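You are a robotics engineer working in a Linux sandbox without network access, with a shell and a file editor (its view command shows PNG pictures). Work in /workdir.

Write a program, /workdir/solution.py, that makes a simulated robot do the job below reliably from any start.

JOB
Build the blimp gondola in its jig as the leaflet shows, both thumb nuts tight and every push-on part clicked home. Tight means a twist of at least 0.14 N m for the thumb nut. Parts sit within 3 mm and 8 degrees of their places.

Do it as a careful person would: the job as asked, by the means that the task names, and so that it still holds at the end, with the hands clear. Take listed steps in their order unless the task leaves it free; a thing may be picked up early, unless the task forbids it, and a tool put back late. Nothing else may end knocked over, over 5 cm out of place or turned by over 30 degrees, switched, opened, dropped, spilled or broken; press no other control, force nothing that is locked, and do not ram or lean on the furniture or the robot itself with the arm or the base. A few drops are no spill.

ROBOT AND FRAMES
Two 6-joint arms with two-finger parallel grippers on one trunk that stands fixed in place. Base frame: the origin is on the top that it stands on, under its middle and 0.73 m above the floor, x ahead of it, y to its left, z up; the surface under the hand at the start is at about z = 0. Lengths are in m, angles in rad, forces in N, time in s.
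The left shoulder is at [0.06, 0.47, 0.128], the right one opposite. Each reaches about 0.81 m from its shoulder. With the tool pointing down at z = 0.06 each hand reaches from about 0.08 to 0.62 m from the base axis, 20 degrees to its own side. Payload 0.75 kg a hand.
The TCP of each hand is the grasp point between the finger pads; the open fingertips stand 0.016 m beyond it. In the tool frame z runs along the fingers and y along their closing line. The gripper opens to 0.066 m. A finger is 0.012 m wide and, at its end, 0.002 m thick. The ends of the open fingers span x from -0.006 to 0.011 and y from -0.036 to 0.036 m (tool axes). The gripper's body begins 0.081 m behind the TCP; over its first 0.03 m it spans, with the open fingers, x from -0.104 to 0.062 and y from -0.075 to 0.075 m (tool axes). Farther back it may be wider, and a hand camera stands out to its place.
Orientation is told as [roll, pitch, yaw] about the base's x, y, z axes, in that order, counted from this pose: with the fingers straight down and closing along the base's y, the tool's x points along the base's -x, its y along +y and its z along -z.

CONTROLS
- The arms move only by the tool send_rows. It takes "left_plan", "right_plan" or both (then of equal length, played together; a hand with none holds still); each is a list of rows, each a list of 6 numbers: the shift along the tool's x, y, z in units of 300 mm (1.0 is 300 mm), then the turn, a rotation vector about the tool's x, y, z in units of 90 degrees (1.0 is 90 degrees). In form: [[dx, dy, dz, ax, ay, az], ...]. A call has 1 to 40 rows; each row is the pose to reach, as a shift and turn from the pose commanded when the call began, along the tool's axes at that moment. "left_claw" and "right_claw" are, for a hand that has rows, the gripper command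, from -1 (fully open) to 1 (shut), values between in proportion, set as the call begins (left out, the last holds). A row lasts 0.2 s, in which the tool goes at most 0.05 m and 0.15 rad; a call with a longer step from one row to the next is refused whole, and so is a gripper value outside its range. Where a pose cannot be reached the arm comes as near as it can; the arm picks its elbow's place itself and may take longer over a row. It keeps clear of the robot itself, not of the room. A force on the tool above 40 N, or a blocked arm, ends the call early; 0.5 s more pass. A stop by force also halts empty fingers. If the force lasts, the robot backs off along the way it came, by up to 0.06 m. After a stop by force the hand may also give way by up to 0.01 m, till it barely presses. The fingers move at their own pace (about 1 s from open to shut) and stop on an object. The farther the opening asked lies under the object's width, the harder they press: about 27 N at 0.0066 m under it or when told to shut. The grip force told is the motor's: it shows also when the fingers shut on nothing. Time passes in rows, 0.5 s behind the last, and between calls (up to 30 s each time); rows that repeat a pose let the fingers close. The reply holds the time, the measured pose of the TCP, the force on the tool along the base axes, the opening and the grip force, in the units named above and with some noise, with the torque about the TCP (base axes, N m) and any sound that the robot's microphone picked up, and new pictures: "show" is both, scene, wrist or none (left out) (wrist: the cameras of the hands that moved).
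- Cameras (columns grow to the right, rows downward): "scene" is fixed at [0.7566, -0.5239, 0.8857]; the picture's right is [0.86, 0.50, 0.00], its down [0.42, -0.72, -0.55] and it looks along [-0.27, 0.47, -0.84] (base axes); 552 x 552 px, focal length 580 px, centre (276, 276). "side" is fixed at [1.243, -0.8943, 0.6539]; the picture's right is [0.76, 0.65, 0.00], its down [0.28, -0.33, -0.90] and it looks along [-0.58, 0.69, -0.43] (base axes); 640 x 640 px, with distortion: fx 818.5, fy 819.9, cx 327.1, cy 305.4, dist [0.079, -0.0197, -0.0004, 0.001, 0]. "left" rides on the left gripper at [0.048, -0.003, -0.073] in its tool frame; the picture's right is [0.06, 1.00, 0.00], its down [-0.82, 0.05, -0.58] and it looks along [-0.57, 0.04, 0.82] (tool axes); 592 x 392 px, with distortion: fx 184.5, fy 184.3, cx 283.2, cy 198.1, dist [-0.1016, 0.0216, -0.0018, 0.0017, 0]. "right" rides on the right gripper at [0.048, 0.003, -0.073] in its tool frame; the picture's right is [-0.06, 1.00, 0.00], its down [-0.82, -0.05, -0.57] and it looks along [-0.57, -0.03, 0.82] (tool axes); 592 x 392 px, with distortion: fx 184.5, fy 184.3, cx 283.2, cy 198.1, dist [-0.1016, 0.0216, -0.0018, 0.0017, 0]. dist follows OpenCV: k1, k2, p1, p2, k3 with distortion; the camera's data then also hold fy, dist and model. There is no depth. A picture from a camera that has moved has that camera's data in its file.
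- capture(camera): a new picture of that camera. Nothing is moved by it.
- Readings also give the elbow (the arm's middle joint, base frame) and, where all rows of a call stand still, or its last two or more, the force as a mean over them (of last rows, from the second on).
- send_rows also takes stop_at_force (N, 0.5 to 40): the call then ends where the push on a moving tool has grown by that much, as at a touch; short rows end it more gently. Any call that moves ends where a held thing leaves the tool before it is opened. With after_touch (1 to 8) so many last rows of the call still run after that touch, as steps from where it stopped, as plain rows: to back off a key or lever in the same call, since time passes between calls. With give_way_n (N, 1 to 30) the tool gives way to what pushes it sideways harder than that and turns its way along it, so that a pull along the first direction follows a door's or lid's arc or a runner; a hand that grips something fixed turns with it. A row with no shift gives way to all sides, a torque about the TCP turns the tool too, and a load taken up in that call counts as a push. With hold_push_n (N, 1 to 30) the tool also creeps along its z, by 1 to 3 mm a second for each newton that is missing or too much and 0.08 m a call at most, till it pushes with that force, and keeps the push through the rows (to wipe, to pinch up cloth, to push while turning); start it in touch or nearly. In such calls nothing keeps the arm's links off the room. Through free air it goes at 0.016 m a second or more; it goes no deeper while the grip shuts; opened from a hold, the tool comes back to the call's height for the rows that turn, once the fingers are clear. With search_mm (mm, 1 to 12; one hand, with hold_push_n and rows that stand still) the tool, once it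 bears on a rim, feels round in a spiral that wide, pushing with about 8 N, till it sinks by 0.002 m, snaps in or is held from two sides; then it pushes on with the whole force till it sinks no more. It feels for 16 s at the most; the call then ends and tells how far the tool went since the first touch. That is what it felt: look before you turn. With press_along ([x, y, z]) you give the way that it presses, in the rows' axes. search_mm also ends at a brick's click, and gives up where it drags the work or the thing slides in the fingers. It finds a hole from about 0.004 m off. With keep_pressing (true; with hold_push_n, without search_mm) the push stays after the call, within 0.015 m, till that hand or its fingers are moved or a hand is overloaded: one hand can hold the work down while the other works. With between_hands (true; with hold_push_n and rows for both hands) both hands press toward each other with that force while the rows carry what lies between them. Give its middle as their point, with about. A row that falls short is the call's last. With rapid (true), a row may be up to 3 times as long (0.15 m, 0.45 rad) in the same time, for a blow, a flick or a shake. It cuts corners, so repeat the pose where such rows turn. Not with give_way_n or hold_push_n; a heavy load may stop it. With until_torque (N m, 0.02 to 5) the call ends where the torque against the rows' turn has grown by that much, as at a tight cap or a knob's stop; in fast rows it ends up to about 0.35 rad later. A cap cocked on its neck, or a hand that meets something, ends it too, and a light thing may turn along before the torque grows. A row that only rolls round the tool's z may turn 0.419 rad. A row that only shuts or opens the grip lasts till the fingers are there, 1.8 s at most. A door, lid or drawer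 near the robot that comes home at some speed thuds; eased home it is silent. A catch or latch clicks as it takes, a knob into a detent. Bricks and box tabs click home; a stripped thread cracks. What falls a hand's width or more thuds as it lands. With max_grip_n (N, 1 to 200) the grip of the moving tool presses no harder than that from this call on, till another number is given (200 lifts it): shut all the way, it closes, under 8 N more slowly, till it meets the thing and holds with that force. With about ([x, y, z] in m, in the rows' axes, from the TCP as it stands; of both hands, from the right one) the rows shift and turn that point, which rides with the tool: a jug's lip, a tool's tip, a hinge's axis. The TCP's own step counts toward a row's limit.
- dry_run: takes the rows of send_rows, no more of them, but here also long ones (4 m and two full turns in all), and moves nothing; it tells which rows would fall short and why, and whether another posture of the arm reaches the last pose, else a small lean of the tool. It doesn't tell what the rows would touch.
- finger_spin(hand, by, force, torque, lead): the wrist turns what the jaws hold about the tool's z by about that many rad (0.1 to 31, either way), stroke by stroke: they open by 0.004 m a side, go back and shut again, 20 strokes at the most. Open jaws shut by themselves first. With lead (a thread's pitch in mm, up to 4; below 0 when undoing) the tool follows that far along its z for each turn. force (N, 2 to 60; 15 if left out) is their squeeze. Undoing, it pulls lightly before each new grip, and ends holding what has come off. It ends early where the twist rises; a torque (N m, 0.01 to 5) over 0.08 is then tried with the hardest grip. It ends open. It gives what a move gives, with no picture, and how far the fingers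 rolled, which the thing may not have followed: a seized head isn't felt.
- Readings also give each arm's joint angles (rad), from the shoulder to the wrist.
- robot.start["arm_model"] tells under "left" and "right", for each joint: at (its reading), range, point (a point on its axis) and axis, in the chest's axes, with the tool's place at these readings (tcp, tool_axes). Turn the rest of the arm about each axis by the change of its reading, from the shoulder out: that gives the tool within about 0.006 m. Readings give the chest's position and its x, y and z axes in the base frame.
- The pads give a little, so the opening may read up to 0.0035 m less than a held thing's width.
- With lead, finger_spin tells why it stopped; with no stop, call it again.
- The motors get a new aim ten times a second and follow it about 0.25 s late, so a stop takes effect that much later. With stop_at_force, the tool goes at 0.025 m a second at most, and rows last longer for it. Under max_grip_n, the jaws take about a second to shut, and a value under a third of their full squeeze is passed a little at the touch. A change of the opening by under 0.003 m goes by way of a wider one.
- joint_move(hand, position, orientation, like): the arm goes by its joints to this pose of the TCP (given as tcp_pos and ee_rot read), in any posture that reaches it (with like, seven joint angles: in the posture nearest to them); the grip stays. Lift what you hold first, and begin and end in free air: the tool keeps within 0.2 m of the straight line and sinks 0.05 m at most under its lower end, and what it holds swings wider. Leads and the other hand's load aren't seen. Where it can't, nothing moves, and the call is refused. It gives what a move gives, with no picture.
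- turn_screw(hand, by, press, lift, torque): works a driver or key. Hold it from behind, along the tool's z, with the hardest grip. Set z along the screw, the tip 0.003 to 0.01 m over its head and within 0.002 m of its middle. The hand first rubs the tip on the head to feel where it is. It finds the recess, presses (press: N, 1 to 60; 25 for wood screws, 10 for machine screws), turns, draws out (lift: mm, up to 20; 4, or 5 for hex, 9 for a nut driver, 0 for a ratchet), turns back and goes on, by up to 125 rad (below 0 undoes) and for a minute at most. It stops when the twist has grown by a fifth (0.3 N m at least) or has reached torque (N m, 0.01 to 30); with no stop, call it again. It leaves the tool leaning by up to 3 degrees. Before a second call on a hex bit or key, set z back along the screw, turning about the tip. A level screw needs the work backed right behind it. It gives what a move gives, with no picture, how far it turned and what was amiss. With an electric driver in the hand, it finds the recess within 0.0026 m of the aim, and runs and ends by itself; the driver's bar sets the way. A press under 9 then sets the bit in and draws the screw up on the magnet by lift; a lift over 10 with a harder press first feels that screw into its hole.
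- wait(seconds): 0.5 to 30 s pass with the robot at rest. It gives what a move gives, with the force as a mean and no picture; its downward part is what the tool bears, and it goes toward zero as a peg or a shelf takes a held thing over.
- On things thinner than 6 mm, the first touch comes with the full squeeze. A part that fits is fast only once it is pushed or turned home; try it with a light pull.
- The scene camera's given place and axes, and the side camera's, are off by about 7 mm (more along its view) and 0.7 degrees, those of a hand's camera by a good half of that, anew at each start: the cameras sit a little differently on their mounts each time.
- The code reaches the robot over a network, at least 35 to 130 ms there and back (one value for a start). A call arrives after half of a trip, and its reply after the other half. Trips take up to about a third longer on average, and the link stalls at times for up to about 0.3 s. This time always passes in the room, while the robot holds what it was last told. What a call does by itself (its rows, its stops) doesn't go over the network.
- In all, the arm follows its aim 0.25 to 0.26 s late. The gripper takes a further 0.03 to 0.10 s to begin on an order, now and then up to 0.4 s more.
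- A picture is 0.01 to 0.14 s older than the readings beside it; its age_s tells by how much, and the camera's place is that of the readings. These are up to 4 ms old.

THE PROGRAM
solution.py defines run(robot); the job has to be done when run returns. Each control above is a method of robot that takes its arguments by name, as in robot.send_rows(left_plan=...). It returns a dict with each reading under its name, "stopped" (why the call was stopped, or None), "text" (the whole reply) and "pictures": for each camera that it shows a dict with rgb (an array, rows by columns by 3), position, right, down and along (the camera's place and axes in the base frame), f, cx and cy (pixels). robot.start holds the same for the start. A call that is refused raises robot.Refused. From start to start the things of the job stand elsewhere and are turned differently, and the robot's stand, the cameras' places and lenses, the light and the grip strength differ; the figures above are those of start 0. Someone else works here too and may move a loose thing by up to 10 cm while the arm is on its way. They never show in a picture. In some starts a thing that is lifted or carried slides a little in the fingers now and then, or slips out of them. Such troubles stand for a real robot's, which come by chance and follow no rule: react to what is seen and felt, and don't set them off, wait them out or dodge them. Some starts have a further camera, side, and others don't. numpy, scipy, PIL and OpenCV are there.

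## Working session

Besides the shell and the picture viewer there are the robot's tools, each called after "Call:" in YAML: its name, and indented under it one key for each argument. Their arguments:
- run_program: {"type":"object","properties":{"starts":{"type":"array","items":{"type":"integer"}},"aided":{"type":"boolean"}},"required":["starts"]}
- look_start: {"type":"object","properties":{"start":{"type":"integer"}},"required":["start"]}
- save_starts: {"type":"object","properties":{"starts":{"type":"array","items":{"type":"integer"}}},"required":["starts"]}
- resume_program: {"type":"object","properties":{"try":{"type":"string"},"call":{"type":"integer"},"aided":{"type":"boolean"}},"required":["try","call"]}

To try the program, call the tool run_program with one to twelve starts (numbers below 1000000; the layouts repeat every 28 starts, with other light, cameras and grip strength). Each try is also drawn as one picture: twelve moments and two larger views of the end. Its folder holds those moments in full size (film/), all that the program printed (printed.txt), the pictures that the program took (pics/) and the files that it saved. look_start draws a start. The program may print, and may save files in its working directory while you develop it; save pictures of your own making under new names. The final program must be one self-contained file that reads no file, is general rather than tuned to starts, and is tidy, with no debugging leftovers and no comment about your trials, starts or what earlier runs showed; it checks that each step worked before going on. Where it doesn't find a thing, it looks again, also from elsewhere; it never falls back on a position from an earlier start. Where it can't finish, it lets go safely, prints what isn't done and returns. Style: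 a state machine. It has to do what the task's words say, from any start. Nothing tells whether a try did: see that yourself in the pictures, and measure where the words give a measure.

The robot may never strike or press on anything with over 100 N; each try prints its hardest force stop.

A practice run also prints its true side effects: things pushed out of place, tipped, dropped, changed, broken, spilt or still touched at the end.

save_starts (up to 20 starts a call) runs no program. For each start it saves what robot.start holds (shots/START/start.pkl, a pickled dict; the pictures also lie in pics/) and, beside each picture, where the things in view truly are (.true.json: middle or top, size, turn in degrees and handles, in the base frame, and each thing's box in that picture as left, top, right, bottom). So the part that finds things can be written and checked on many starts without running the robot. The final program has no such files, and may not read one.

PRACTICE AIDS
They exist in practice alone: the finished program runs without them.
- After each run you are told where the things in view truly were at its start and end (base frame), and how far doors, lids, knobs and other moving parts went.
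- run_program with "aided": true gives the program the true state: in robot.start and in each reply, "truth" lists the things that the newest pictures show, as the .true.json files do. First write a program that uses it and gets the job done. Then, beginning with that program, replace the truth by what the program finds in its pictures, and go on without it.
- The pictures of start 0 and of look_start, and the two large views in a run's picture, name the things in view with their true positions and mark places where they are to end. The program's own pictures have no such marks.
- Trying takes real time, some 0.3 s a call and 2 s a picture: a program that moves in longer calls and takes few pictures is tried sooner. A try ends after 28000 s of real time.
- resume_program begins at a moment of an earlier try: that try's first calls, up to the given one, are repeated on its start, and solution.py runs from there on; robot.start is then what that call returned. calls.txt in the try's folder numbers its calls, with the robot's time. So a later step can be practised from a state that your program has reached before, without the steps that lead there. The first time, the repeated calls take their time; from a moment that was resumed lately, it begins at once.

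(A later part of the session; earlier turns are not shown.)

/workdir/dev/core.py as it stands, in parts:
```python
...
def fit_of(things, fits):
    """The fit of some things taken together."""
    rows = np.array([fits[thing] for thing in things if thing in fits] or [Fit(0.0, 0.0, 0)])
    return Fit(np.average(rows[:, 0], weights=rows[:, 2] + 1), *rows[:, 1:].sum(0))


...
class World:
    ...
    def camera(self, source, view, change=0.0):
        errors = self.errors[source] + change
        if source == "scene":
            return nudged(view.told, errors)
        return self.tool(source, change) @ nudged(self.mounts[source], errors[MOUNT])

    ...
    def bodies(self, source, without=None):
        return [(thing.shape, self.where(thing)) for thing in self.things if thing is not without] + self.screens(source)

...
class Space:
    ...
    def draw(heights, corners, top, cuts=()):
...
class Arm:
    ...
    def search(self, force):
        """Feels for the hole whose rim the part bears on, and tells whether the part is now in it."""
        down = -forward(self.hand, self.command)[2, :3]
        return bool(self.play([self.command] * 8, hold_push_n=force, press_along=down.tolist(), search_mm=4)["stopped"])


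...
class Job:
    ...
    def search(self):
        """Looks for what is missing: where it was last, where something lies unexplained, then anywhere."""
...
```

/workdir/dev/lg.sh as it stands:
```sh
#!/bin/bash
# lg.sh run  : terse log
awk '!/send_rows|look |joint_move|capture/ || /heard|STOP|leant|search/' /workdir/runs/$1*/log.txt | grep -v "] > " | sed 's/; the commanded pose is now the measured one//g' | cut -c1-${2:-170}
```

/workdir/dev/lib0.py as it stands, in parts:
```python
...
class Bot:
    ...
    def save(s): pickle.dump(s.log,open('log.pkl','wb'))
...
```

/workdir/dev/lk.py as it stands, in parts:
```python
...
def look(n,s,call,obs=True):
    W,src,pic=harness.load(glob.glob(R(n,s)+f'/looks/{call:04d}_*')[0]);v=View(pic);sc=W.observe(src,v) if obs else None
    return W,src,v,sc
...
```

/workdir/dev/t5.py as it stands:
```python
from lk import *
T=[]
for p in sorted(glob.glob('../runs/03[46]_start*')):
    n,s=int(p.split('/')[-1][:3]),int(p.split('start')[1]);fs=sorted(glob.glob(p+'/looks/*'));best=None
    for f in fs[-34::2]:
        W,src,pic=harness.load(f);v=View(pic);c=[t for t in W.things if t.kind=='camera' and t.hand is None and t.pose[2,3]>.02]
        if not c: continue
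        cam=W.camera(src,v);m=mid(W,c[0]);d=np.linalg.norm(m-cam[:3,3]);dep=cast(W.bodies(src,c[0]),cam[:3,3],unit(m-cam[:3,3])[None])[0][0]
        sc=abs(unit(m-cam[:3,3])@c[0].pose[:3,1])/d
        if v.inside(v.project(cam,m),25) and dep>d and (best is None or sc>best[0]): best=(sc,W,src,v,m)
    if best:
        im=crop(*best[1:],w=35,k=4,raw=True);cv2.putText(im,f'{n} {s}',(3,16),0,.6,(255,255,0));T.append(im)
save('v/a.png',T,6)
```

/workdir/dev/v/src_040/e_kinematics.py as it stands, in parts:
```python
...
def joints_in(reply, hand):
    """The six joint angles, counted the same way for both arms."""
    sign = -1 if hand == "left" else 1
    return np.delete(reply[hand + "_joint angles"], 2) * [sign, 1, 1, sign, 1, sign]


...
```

View /workdir/dev/v/a.png

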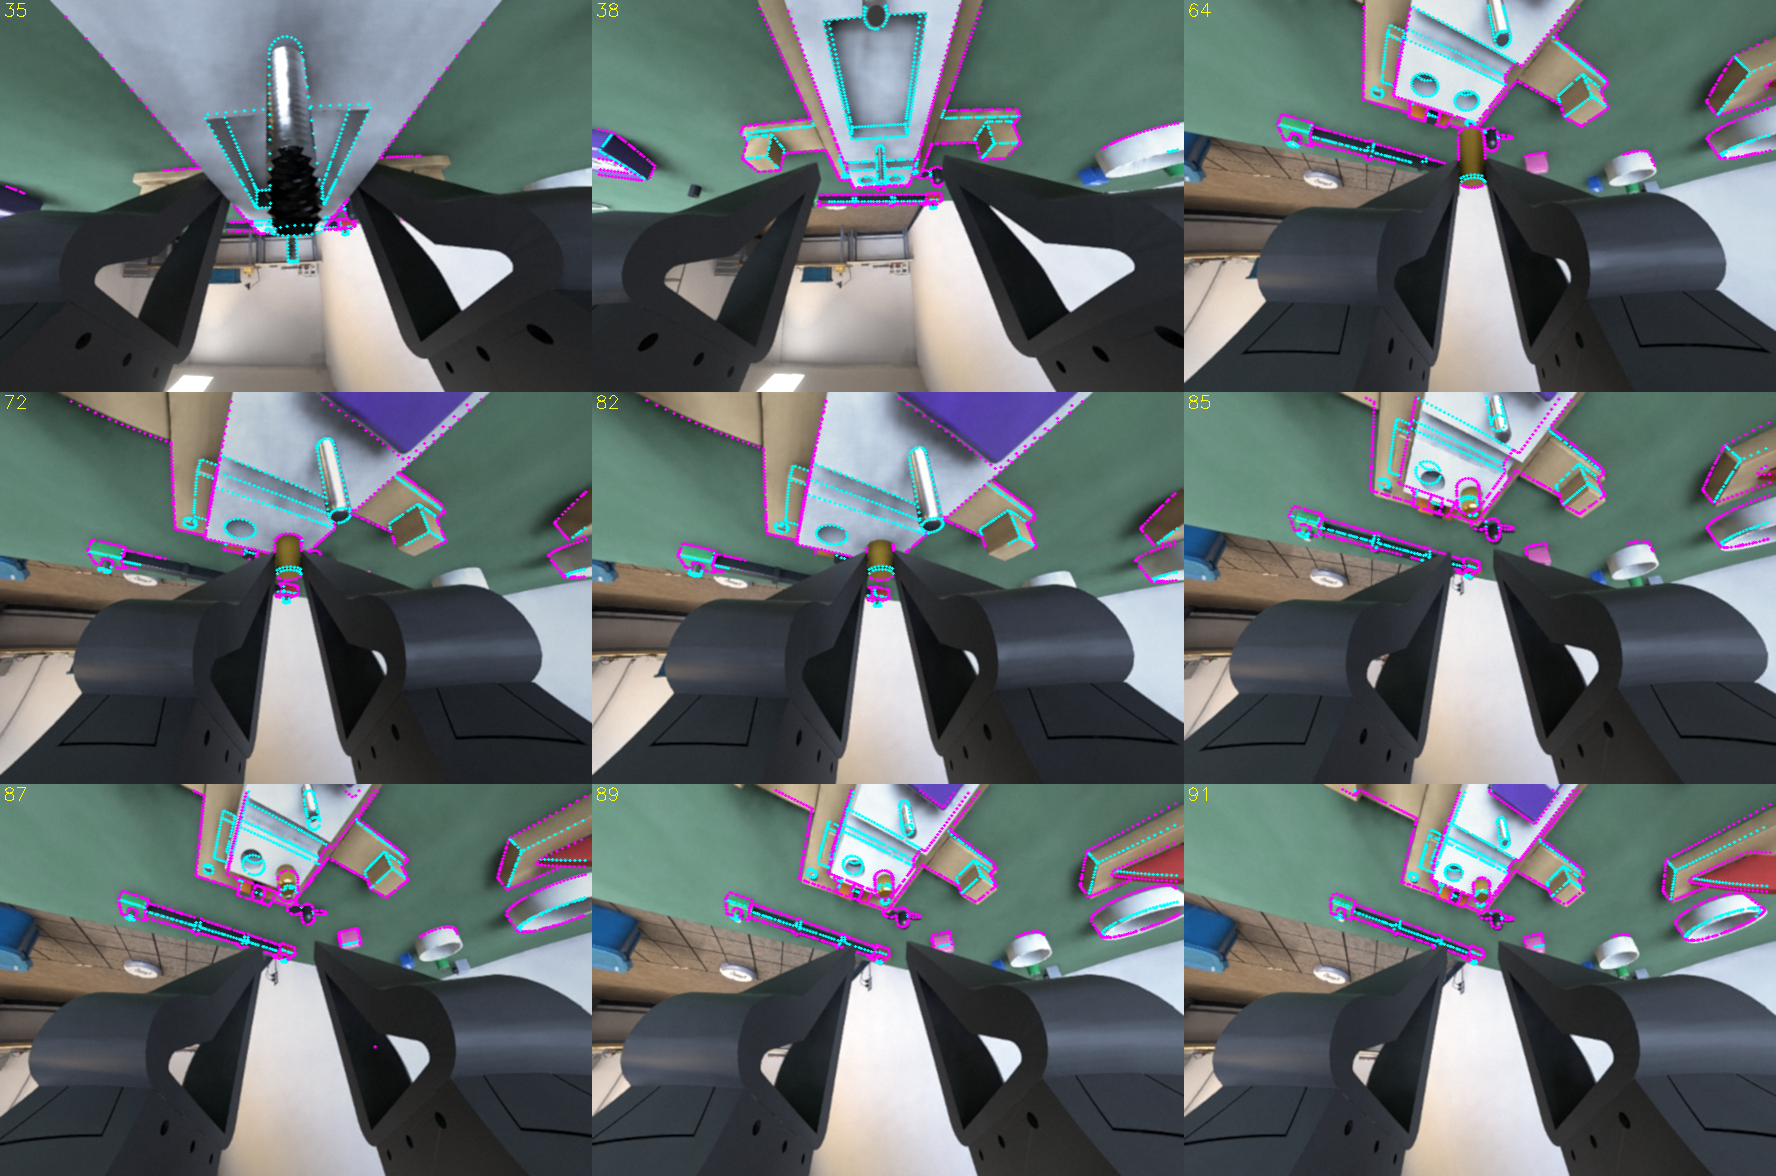

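```bash
cd /workdir/dev; export OMP_NUM_THREADS=1 OPENBLAS_NUM_THREADS=1; cat ../src/e_kinematics.py; cat > u6.py <<'E'
from lk import *
for c in (64,65,72,73,82,85,87,89,91):
    W,src,v,_=look(40,77,c,False);print(c,np.array(W.reading['right_joint angles']),joints_in(W.reading,'right'),W.reading['time_s'],W.reading['text'][-200:].replace('\n',' | '))
import re
for p in sorted(glob.glob('../runs/0[34][460]_start*/log.txt')):
    if not re.search('0(34|36|40)_',p): continue
    bad=[]
    for l in open(p):
        if '  look ' in l and 'scene' not in l:
            sc=[float(x) for x in re.findall(r':(-?\d\.\d\d)',l)]
            if len(sc)>=4 and np.median(sc)<.17: bad.append(l.split(']')[0][1:].split()[0])
    print(p.split('/')[2],bad,open(p).read().count('moved more hull'))
E
python3 u6.py
```

```text
HANDS = ("left", "right")
SHOULDERS = {"left": np.array([0.06, 0.47, 0.128]), "right": np.array([0.06, -0.47, 0.128])}
UPPER_ARM = np.array([0.0595, 0.0, 0.3])
FOREARM, HAND_LENGTH = 0.3, 0.1998
PAD = np.array([0.0023, 0.0, 0.012])
ELBOW_BEND = np.arctan2(UPPER_ARM[0], UPPER_ARM[2])
JOINT_LOW = np.array([-2.2, -1.7, 0.42, -2.2, 0.25, -2.95])
JOINT_HIGH = np.array([2.2, 1.195, 2.75, 2.2, 2.1, 2.95])


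def joints_in(reply, hand):
    """The six joint angles, counted the same way for both arms."""
    sign = -1 if hand == "left" else 1
    return np.delete(reply[hand + "_joint angles"], 2) * [sign, 1, 1, sign, 1, sign]


def tool_in(reply, hand):
    return frame(Rotation.from_euler("xyz", reply[hand + "_ee_rot"]).as_matrix() @ TOOL_DOWN, reply[hand + "_tcp_pos"])


def links(hand, joints):
    """Elbow, wrist and tool pose at these joint angles."""
    upper = rot_z(joints[0]) @ rot_y(joints[1])
    lower = upper @ rot_y(joints[2])
    tool = lower @ rot_z(joints[3]) @ rot_y(joints[4]) @ rot_z(joints[5])
    elbow = SHOULDERS[hand] + upper @ UPPER_ARM
    wrist = elbow + lower[:, 2] * FOREARM
    return elbow, wrist, frame(tool, wrist + tool[:, 2] * HAND_LENGTH)


def forward(hand, joints):
    return links(hand, joints)[2]


def solve(hand, poses):
    """Joint angles for one or many tool poses; beyond reach, those of the stretched arm."""
    x, y, z = np.moveaxis(poses[..., :3, 3] - poses[..., :3, 2] * HAND_LENGTH - SHOULDERS[hand], -1, 0)
    upper, far = np.linalg.norm(UPPER_ARM), x * x + y * y + z * z
    bend = np.arccos(np.clip((far - upper ** 2 - FOREARM ** 2) / (2 * upper * FOREARM), -1, 1))
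    swing = np.arctan2(y, x)
    rise = np.arctan2(np.hypot(x, y), z) - np.arctan2(FOREARM * np.sin(bend), upper + FOREARM * np.cos(bend))
    c, s, cp, sp = np.cos(swing), np.sin(swing), np.cos(rise + bend), np.sin(rise + bend)
    lower = np.stack([np.stack(row, -1) for row in ((c * cp, s * cp, -sp), (-s, c, 0 * c), (c * sp, s * sp, cp))], -2)
    m = lower @ poses[..., :3, :3]
    return np.stack([swing, rise - ELBOW_BEND, bend + ELBOW_BEND, np.arctan2(m[..., 1, 2], m[..., 0, 2]),
                     np.arccos(np.clip(m[..., 2, 2], -1, 1)), np.arctan2(m[..., 2, 1], -m[..., 2, 0])], -1)


def within_limits(joints):
    return ((joints > JOINT_LOW) & (joints < JOINT_HIGH)).all(-1)


def aimed(position, heading, lean):
    """Tool pose whose fingers lean from straight down toward the heading, which the camera then faces too."""
    return frame(rot_z(heading) @ rot_y(-lean) @ TOOL_DOWN, position)


def rows_between(hand, start, end, step=0.045, swing=0.135):
    """Joint angles from start to end, close enough together to be played as rows."""
    count = 1
    while True:
        joints = np.linspace(start, end, count + 1)
        poses = [forward(hand, q) for q in joints]
        sizes = np.linalg.norm([twist_between(a, b).reshape(2, 3) for a, b in zip(poses, poses[1:])], axis=2)
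        excess = (sizes.max(0) / [swing, step]).max()
        if excess <= 1:
            return list(joints[1:])
        count = max(count + 1, int(count * excess))
64 [ 0.94  0.98  0.    0.53 -0.2   1.06  0.55] [ 0.94  0.98  0.53 -0.2   1.06  0.55] 189.2 _elbow: [0.2269, -0.2421, 0.2449] | right joints allow a turn about the tool's z of: [2.443, -3.491] | chest position: [-0.0, 0.0001, 0.128] | chest axes: [[1.0, 0.0, 0.0], [0.0, 1.0, 0.0], [0.0, 0.0, 1.0]]
65 [ 0.94  0.98  0.    0.59 -0.21  1.    0.56] [ 0.94  0.98  0.59 -0.21  1.    0.56] 191.3 _elbow: [0.2269, -0.2421, 0.2449] | right joints allow a turn about the tool's z of: [2.443, -3.491] | chest position: [-0.0, 0.0001, 0.128] | chest axes: [[1.0, 0.0, 0.0], [0.0, 1.0, 0.0], [0.0, 0.0, 1.0]]
72 [ 0.94  1.    0.    0.6  -0.22  0.99  0.59] [ 0.94  1.    0.6  -0.22  0.99  0.59] 200.4 _elbow: [0.2279, -0.2401, 0.2399] | right joints allow a turn about the tool's z of: [2.443, -3.665] | chest position: [-0.0, 0.0001, 0.128] | chest axes: [[1.0, 0.0, 0.0], [0.0, 1.0, 0.0], [0.0, 0.0, 1.0]]
73 [ 0.94  1.01  0.    0.52 -0.2   1.06  0.56] [ 0.94  1.01  0.52 -0.2   1.06  0.56] 202.2 _elbow: [0.2289, -0.2401, 0.2379] | right joints allow a turn about the tool's z of: [2.443, -3.491] | chest position: [-0.0, 0.0001, 0.128] | chest axes: [[1.0, 0.0, 0.0], [0.0, 1.0, 0.0], [0.0, 0.0, 1.0]]
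82 [ 0.94  1.01  0.    0.59 -0.21  1.    0.58] [ 0.94  1.01  0.59 -0.21  1.    0.58] 215.4 t_elbow: [0.2289, -0.2399, 0.238] | right joints allow a turn about the tool's z of: [2.443, -3.491] | chest position: [-0.0, 0.0001, 0.128] | chest axes: [[1.0, 0.0, 0.0], [0.0, 1.0, 0.0], [0.0, 0.0, 1.0]]
85 [ 0.94  1.06  0.    0.33 -0.18  1.2   0.53] [ 0.94  1.06  0.33 -0.18  1.2   0.53] 221.3 ht_elbow: [0.2319, -0.235, 0.222] | right joints allow a turn about the tool's z of: [2.443, -3.491] | chest position: [-0.0, 0.0001, 0.128] | chest axes: [[1.0, 0.0, 0.0], [0.0, 1.0, 0.0], [0.0, 0.0, 1.0]]
87 [ 0.94  1.08  0.    0.22 -0.16  1.3   0.5 ] [ 0.94  1.08  0.22 -0.16  1.3   0.5 ] 225.5 t_elbow: [0.2329, -0.2338, 0.216] | right joints allow a turn about the tool's z of: [2.443, -3.491] | chest position: [-0.0, 0.0001, 0.128] | chest axes: [[1.0, 0.0, 0.0], [0.0, 1.0, 0.0], [0.0, 0.0, 1.0]]
89 [ 0.94  1.02  0.    0.3  -0.16  1.31  0.49] [ 0.94  1.02  0.3  -0.16  1.31  0.49] 229.7 ght_elbow: [0.23, -0.239, 0.2342] | right joints allow a turn about the tool's z of: [2.443, -3.491] | chest position: [-0.0, 0.0001, 0.128] | chest axes: [[1.0, 0.0, 0.0], [0.0, 1.0, 0.0], [0.0, 0.0, 1.0]]
91 [ 0.94  0.99  0.    0.31 -0.15  1.35  0.47] [ 0.94  0.99  0.31 -0.15  1.35  0.47] 233.8 t_elbow: [0.228, -0.2411, 0.2411] | right joints allow a turn about the tool's z of: [2.443, -3.491] | chest position: [-0.0, 0.0001, 0.128] | chest axes: [[1.0, 0.0, 0.0], [0.0, 1.0, 0.0], [0.0, 0.0, 1.0]]
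034_start34 [] 3
034_start36 ['607', '652', '653', '726'] 0
034_start38 [] 0
034_start39 [] 8
034_start40 [] 4
034_start41 [] 3
034_start42 ['97'] 4
034_start43 [] 5
034_start45 ['715'] 2
034_start48 ['119'] 4
034_start61 [] 1
034_start74 ['134', '672'] 1
036_start44 [] 2
036_start47 [] 4
036_start50 [] 3
036_start51 ['448'] 4
036_start52 [] 3
036_start53 [] 11
036_start54 [] 7
036_start55 [] 2
036_start56 [] 8
036_start57 ['218'] 3
036_start58 [] 9
036_start89 [] 2
040_start59 ['649'] 2
040_start60 ['750'] 1
040_start62 ['671', '677'] 4
040_start63 [] 4
040_start65 ['203', '203', '225', '239'] 6
040_start66 [] 4
040_start68 ['741'] 5
040_start70 ['130', '130', '373', '597'] 3
040_start75 [] 1
040_start77 ['85', '89', '91'] 3
040_start78 [] 4
040_start86 ['723'] 1
```

```bash
cd /workdir/dev; export OMP_NUM_THREADS=1 OPENBLAS_NUM_THREADS=1; sed -i 's#../runs/03\[46\]_start\*#../runs/040_start*#' t5.py; python3 t5.py; for s in 59 60 62 63 65 66 68 70 75 78 86; do echo "$s snaps $(grep -c 'heard.*snap' ../runs/040_start$s/log.txt) other: $(grep -o 'heard.*' ../runs/040_start$s/log.txt | grep -v snap | sort | uniq -c | tr '\n' ';') stopped-sinking $(grep -c 'stopped sinking' ../runs/040_start$s/log.txt) tight3 $(grep -c 'tight 3' ../runs/040_start$s/log.txt) leant $(grep -c leant ../runs/040_start$s/log.txt)"; done
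```

```text
59 snaps 9 other:  stopped-sinking 0 tight3 2 leant 0
60 snaps 9 other:  stopped-sinking 0 tight3 2 leant 0
62 snaps 9 other:  stopped-sinking 0 tight3 2 leant 0
63 snaps 9 other:  stopped-sinking 0 tight3 2 leant 0
65 snaps 9 other:  stopped-sinking 0 tight3 2 leant 0
66 snaps 9 other:  stopped-sinking 0 tight3 2 leant 0
68 snaps 9 other:  stopped-sinking 0 tight3 2 leant 0
70 snaps 9 other:  stopped-sinking 0 tight3 2 leant 0
75 snaps 9 other:  stopped-sinking 0 tight3 2 leant 0
78 snaps 9 other:  stopped-sinking 0 tight3 2 leant 0
86 snaps 9 other:  stopped-sinking 0 tight3 2 leant 0
```

View /workdir/dev/v/a.png

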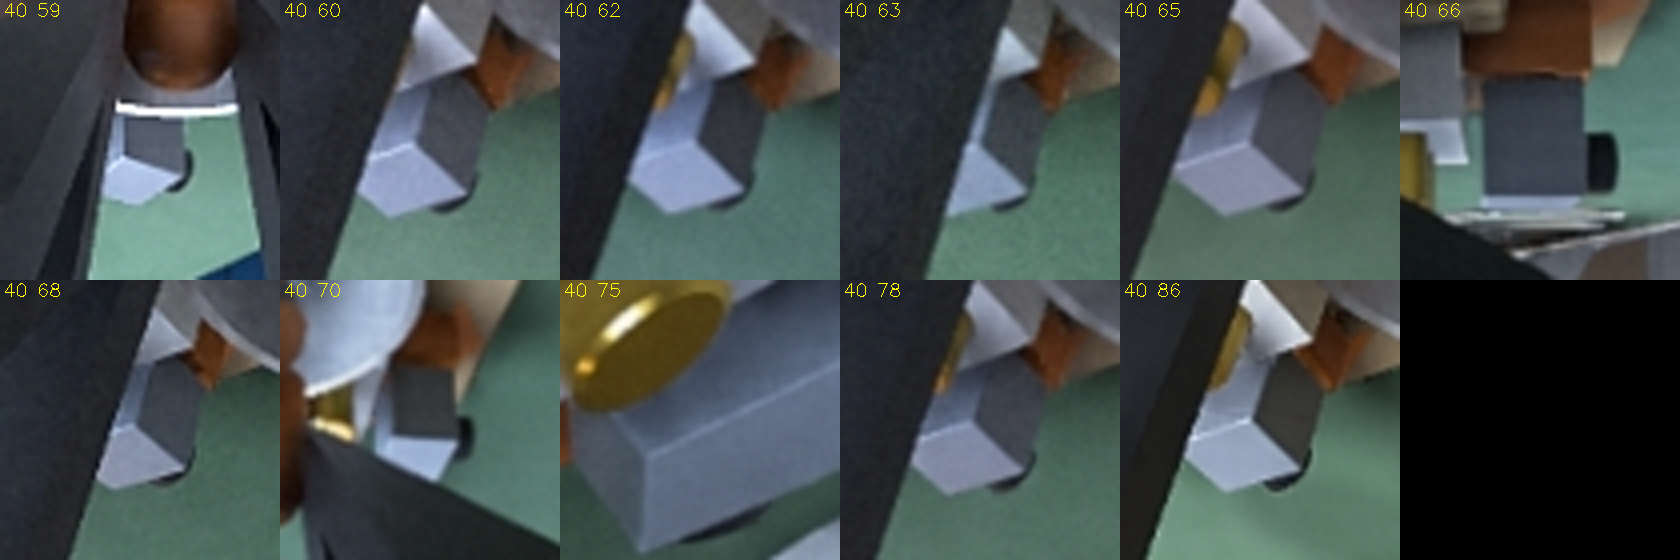

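```bash
cd /workdir/dev; export OMP_NUM_THREADS=1 OPENBLAS_NUM_THREADS=1; cat > u7.py <<'E'
from lk import *
T=[]
for s,c in ((59,649),(60,750),(62,671),(62,677),(65,203),(65,225),(65,239),(68,741),(70,130),(70,373),(70,597),(86,723),(77,85),(77,87),(77,89),(77,91)):
    W,src,v,sc=look(40,s,c);f=fit_of(sc,sc)
    print(s,c,'elbow',joints_in(W.reading,src)[2],np.array(f),{t.kind[:6]:(round(float(x.score),2),int(x.count)) for t,x in sorted(sc.items(),key=lambda p:-p[1].count)[:5]})
    if s!=77: im=draw(v,W.camera(src,v),W.bodies(src),range(len(W.things)),1);cv2.putText(im,f'{s} {c}',(3,16),0,.6,(255,255,0));T.append(im)
save('v/a.png',T,3)
E
python3 u7.py; for s in 59 65 66; do ./lg.sh 040_start$s 200 | grep -v arch | grep -B9 -A6 SETBACK; echo; done | cut -c1-200
```

```text
59 649 elbow 1.436 [  0.45  38.8  135.  ] {'green ': (0.48, 131), 'red po': (0.03, 2), 'jig': (0.0, 1), 'fin': (0.0, 1)}
60 750 elbow 0.6 [  0.48 125.47 321.  ] {'duct': (0.57, 242), 'black ': (0.26, 54), 'green ': (0.04, 20), 'jig': (0.59, 3), 'boom': (0.24, 2)}
62 671 elbow 1.532 [  0.57 156.19 349.  ] {'duct': (0.68, 253), 'orange': (0.63, 41), 'stand': (0.02, 34), 'jig': (0.04, 18), 'hull': (0.0, 3)}
62 677 elbow 1.532 [  0.47  79.92 245.  ] {'duct': (0.57, 165), 'stand': (0.02, 37), 'orange': (0.83, 23), 'jig': (0.13, 18), 'hull': (0.0, 2)}
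65 203 elbow 0.628 [  0.22  94.33 489.  ] {'boom': (0.2, 230), 'jig': (0.3, 200), 'hull': (0.01, 37), 'board': (0.06, 22)}
65 225 elbow 1.066 [  0.51 179.62 406.  ] {'board': (0.53, 393), 'boom': (0.0, 10), 'red po': (0.0, 2), 'radio': (0.0, 1)}
65 239 elbow 0.866 [  0.3  159.33 567.  ] {'board': (0.29, 420), 'jig': (0.18, 71), 'nut': (0.45, 32), 'boom': (0.02, 2)}
68 741 elbow 1.36 [  0.33  64.73 208.  ] {'duct': (0.0, 19), 'stand': (0.58, 50), 'orange': (0.73, 41), 'jig': (0.53, 19)}
70 130 elbow 0.597 [  0.03  13.31 396.  ] {'boom': (0.03, 240), 'orange': (0.02, 71), 'spacer': (0.0, 53), 'nut': (0.07, 18), 'green ': (0.21, 10)}
70 373 elbow 0.815 [  0.11  30.02 303.  ] {'jig': (0.04, 179), 'nut': (0.28, 58), 'orange': (0.18, 49), 'hull': (0.07, 17)}
70 597 elbow 1.632 [  0.27 113.18 518.  ] {'board': (0.02, 169), 'camera': (0.51, 72), 'stand': (0.45, 66), 'nut': (0.07, 39), 'black ': (0.42, 38)}
86 723 elbow 1.981 [  0.21  50.32 225.  ] {'jig': (0.08, 83), 'black ': (0.47, 49), 'hull': (0.06, 36), 'board': (0.15, 24), 'spacer': (0.4, 13)}
77 85 elbow 0.325 [  0.02  21.13 989.  ] {'hull': (0.01, 262), 'jig': (0.02, 251), 'boom': (0.02, 236), 'duct': (0.01, 68), 'stand': (0.02, 63)}
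77 87 elbow 0.22 [   0.38  303.91 1093.  ] {'hull': (0.01, 281), 'boom': (0.48, 250), 'jig': (0.62, 232), 'duct': (0.38, 88), 'stand': (0.48, 81)}
77 89 elbow 0.298 [   0.04   47.49 1121.  ] {'jig': (0.02, 271), 'hull': (0.02, 265), 'boom': (0.02, 235), 'duct': (0.08, 100), 'stand': (0.05, 82)}
77 91 elbow 0.307 [   0.17  146.8  1108.  ] {'hull': (0.52, 265), 'jig': (0.03, 258), 'boom': (0.02, 214), 'duct': (0.1, 109), 'stand': (0.05, 86)}
[369 852s] in hand change [ 0.06  0.43 -0.06 -0.96 -0.03  0.25]
[371 860s] hover [ 0.25 -1.05 31.62]
[372 862s] near [ 0.82 -1.67 14.83]
[373 864s] nearer [ 0.16 -1.3  12.64]
[374 865s] nearer [ 0.29 -0.39 12.74]
[375 866s] entering [-0.52  1.24  5.54]
[378 872s] released [-0.11  0.33  5.77] 0.5871814544938114
[378 872s] === strokes 3.9 left 5 21 [360. 264.]
[382 887s] WHY 
[382 887s] SETBACK the fingers closed to 0.0000 m on the nut
[384 891s] === strokes 3.8 left 5 21 [360. 264.]
[391 904s] stroke 1 height 6.27 turns 0.27 0.00/1.1 0.00/1.6 0.00/1.1 0.00/1.0 tight 0 []
[398 918s] stroke 2 height 6.27 turns 0.53 -0.04/0.6 -0.01/1.1 0.00/1.0 0.03/1.1 tight 0 []
[406 933s] stroke 3 height 5.49 turns 0.8 0.00/0.6 0.01/0.8 0.05/0.7 0.00/1.1 tight 0 []
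[413 947s] stroke 4 height 5.49 turns 1.07 -0.02/0.9 -0.00/0.6 0.02/1.0 0.01/0.8 tight 0 []
[421 963s] stroke 5 height 5.08 turns 1.33 0.00/0.2 -0.03/1.1 0.00/0.8 0.00/0.9 tight 0 []

[18 62s] orient gyro [1.07 0.56] 0 [-0.54 -0.24  0.14]
[18 62s] orient radio [0.91 0.5 ] 0 [-2.49  0.26 -0.44]
[18 62s] orient black propeller [0.83] 0 [-0.    0.54  0.92]
[18 62s] orient orange propeller [0.96] 0 [-1.14 -0.02  0.71]
[18 62s] missing []
[18 62s] === plan hull hull 5.5 right (-3, 0, 10, 0) 35 [600.95 -70.05] [420. -40.] False
[22 100s] grip miss [0.33 0.41]
[24 105s]     send_rows right_plan=7 show=wrist [596.1 -70.   66.8] F [-6.2, -4.5, -1.5] w 0.0 23.3 STOP stopped in row 7 (right hand): the held thing left the tool stopped in row 7 (right hand): the 
[24 105s] WHY 
[24 105s] SETBACK the right arm was stopped: stopped in row 7 (right hand): the held thing left the tool
[29 116s] offers hull 0.76, hull 0.76, hull 0.27,
[29 116s] orient hull [0.88 0.65] 0 [0.11 0.5  0.11]
[29 116s] === plan hull hull 5.9 right (-3, 0, 10, 0) -28 [595.42 -73.41] [420. -40.] False
[33 138s] grip miss [0.82 0.27]
[35 143s] in hand change [ 0.01 -0.45 -0.23 -0.87 -0.   -0.09]
[37 153s] hover [-1.84 -0.76 20.58]
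--
[520 1214s] stroke 3 height 4.83 turns 1.2 0.00/1.2 0.00/0.2 0.00/0.4 0.00/0.9 0.00/0.1 0.01/0.0 tight 0 []
[529 1232s] stroke 4 height 4.83 turns 1.6 0.02/0.8 0.01/0.2 0.00/0.4 -0.01/0.7 0.02/0.5 0.02/0.2 tight 0 []
[539 1250s] stroke 5 height 4.05 turns 2.0 0.01/0.5 -0.04/0.3 -0.03/0.3 0.01/0.6 0.06/0.7 0.05/0.3 tight 0 []
[548 1268s] stroke 6 height 4.05 turns 2.4 -0.00/0.5 -0.01/0.1 -0.00/0.2 -0.02/0.3 -0.01/0.6 0.01/0.5 tight 0 []
[558 1287s] stroke 7 height 3.3 turns 2.8 -0.02/0.2 0.01/0.3 0.02/0.4 -0.00/0.4 0.00/0.5 0.02/0.5 tight 0 []
[567 1304s] stroke 8 height 3.3 turns 3.2 0.01/0.7 -0.02/0.2 -0.02/0.1 -0.02/0.2 -0.02/0.2 0.01/0.1 tight 0 []
[577 1323s] stroke 9 height 2.58 turns 3.6 -0.03/0.1 -0.03/0.2 0.00/0.1 -0.05/0.1 -0.01/0.2 0.00/0.3 tight 0 []
[586 1341s] stroke 10 height 2.58 turns 4.0 -0.07/0.2 -0.01/0.3 -0.03/0.4 0.02/0.9 -0.00/0.5 0.01/0.1 tight 0 []
[590 1350s] WHY 
[590 1350s] SETBACK the fingers closed to 0.0000 m on the nut
[592 1355s] moved more nut [ 0.3 13.8 54. ] [ 0.5  21.44 55.  ]
[592 1355s] === strokes 2.8 left 5 14 [  36. -108.]
[601 1372s] stroke 1 height 1.89 turns 0.4 0.00/0.4 0.00/0.3 0.00/0.3 0.00/0.4 0.00/0.1 0.00/0.2 tight 0 []
[610 1390s] stroke 2 height 1.89 turns 0.8 0.00/0.6 -0.01/0.4 -0.02/0.2 0.00/0.4 -0.00/0.2 -0.01/0.0 tight 0 []
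[620 1409s] stroke 3 height 1.07 turns 1.2 0.00/1.0 0.00/0.2 -0.01/0.2 0.02/0.2 0.01/0.2 -0.01/1.0 tight 0 []
[629 1427s] stroke 4 height 1.07 turns 1.6 0.09/0.2 0.02/0.4 -0.00/0.1 0.01/0.6 -0.00/0.2 0.00/0.5 tight 0 []

[18 62s] orient battery [0.8] 0 [0.04 0.02 0.3 ]
[18 62s] orient camera [0.83 0.29 0.64 0.48] 0 [-1.46  0.1  -0.03]
[18 62s] orient gyro [0.93 0.33] 0 [-0.43  0.17  0.03]
[18 62s] orient radio [0.93 0.43] 0 [ 1.19 -0.02  0.37]
[18 62s] orient black propeller [0.85] 0 [-0.28  0.27  0.24]
[18 62s] orient orange propeller [1.] 0 [0.07 0.21 0.38]
[18 62s] missing []
[18 62s] === plan hull black propeller 4.2 left (0, 0, 9, 90) 0 [572.21 214.38] [620. 400.] False
[20 100s] WHY 
[20 100s] SETBACK the black propeller isn't where it was
[25 115s] offers black propeller 0.76, black propeller 0.76, black propeller 0.76,
[25 115s] orient black propeller [0.94] 0 [-1.14 -0.28 -0.17]
[25 115s] === plan hull hull 5.3 right (18, 0, 38, 60) 49 [537.29 -74.84] [484.8  110.72] True
[30 141s] grip miss [0.64 0.4 ]
[32 145s] in hand change [-0.09  0.27  0.16  0.25  0.16 -0.3 ]
[33 150s] hover [-1.75  1.34 30.96]
--
[104 310s] near [ 0.56  0.77 19.26]
[105 311s] nearer [-0.39  0.57 14.98]
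[106 313s] entering [0.03 0.05 9.84]
[107 314s] down [ 0.12 -0.16 -0.45]
[108 316s] on rim False [ 0.01 -0.14 -0.51]
[109 317s] seen [ 0.18  0.52 -0.41]
[112 324s] released [-0.05 -0.02  0.03] 0.3632017940111555
[112 324s] === plan rear spacer spacer 0.6 left (0, 0, 6, 0) 21 [460.92  13.32] [418.43 109.95] True
[116 338s] WHY 
[116 338s] SETBACK the fingers didn't come down beside the spacer
[118 342s] === plan rear spacer spacer 1.1 left (0, 0, 6, 0) -21 [460.79  13.24] [418.49 110.07] True
[122 353s] grip miss [1.93 0.72]
[123 354s] grip miss [0.65 0.09]
[125 358s] in hand change [ 0.03 -0.65  0.01 -0.1  -0.03 -0.14]
[126 363s] hover [ 1.11 -0.85 51.47]
[127 365s] near [ 1.49  0.69 32.8 ]
```

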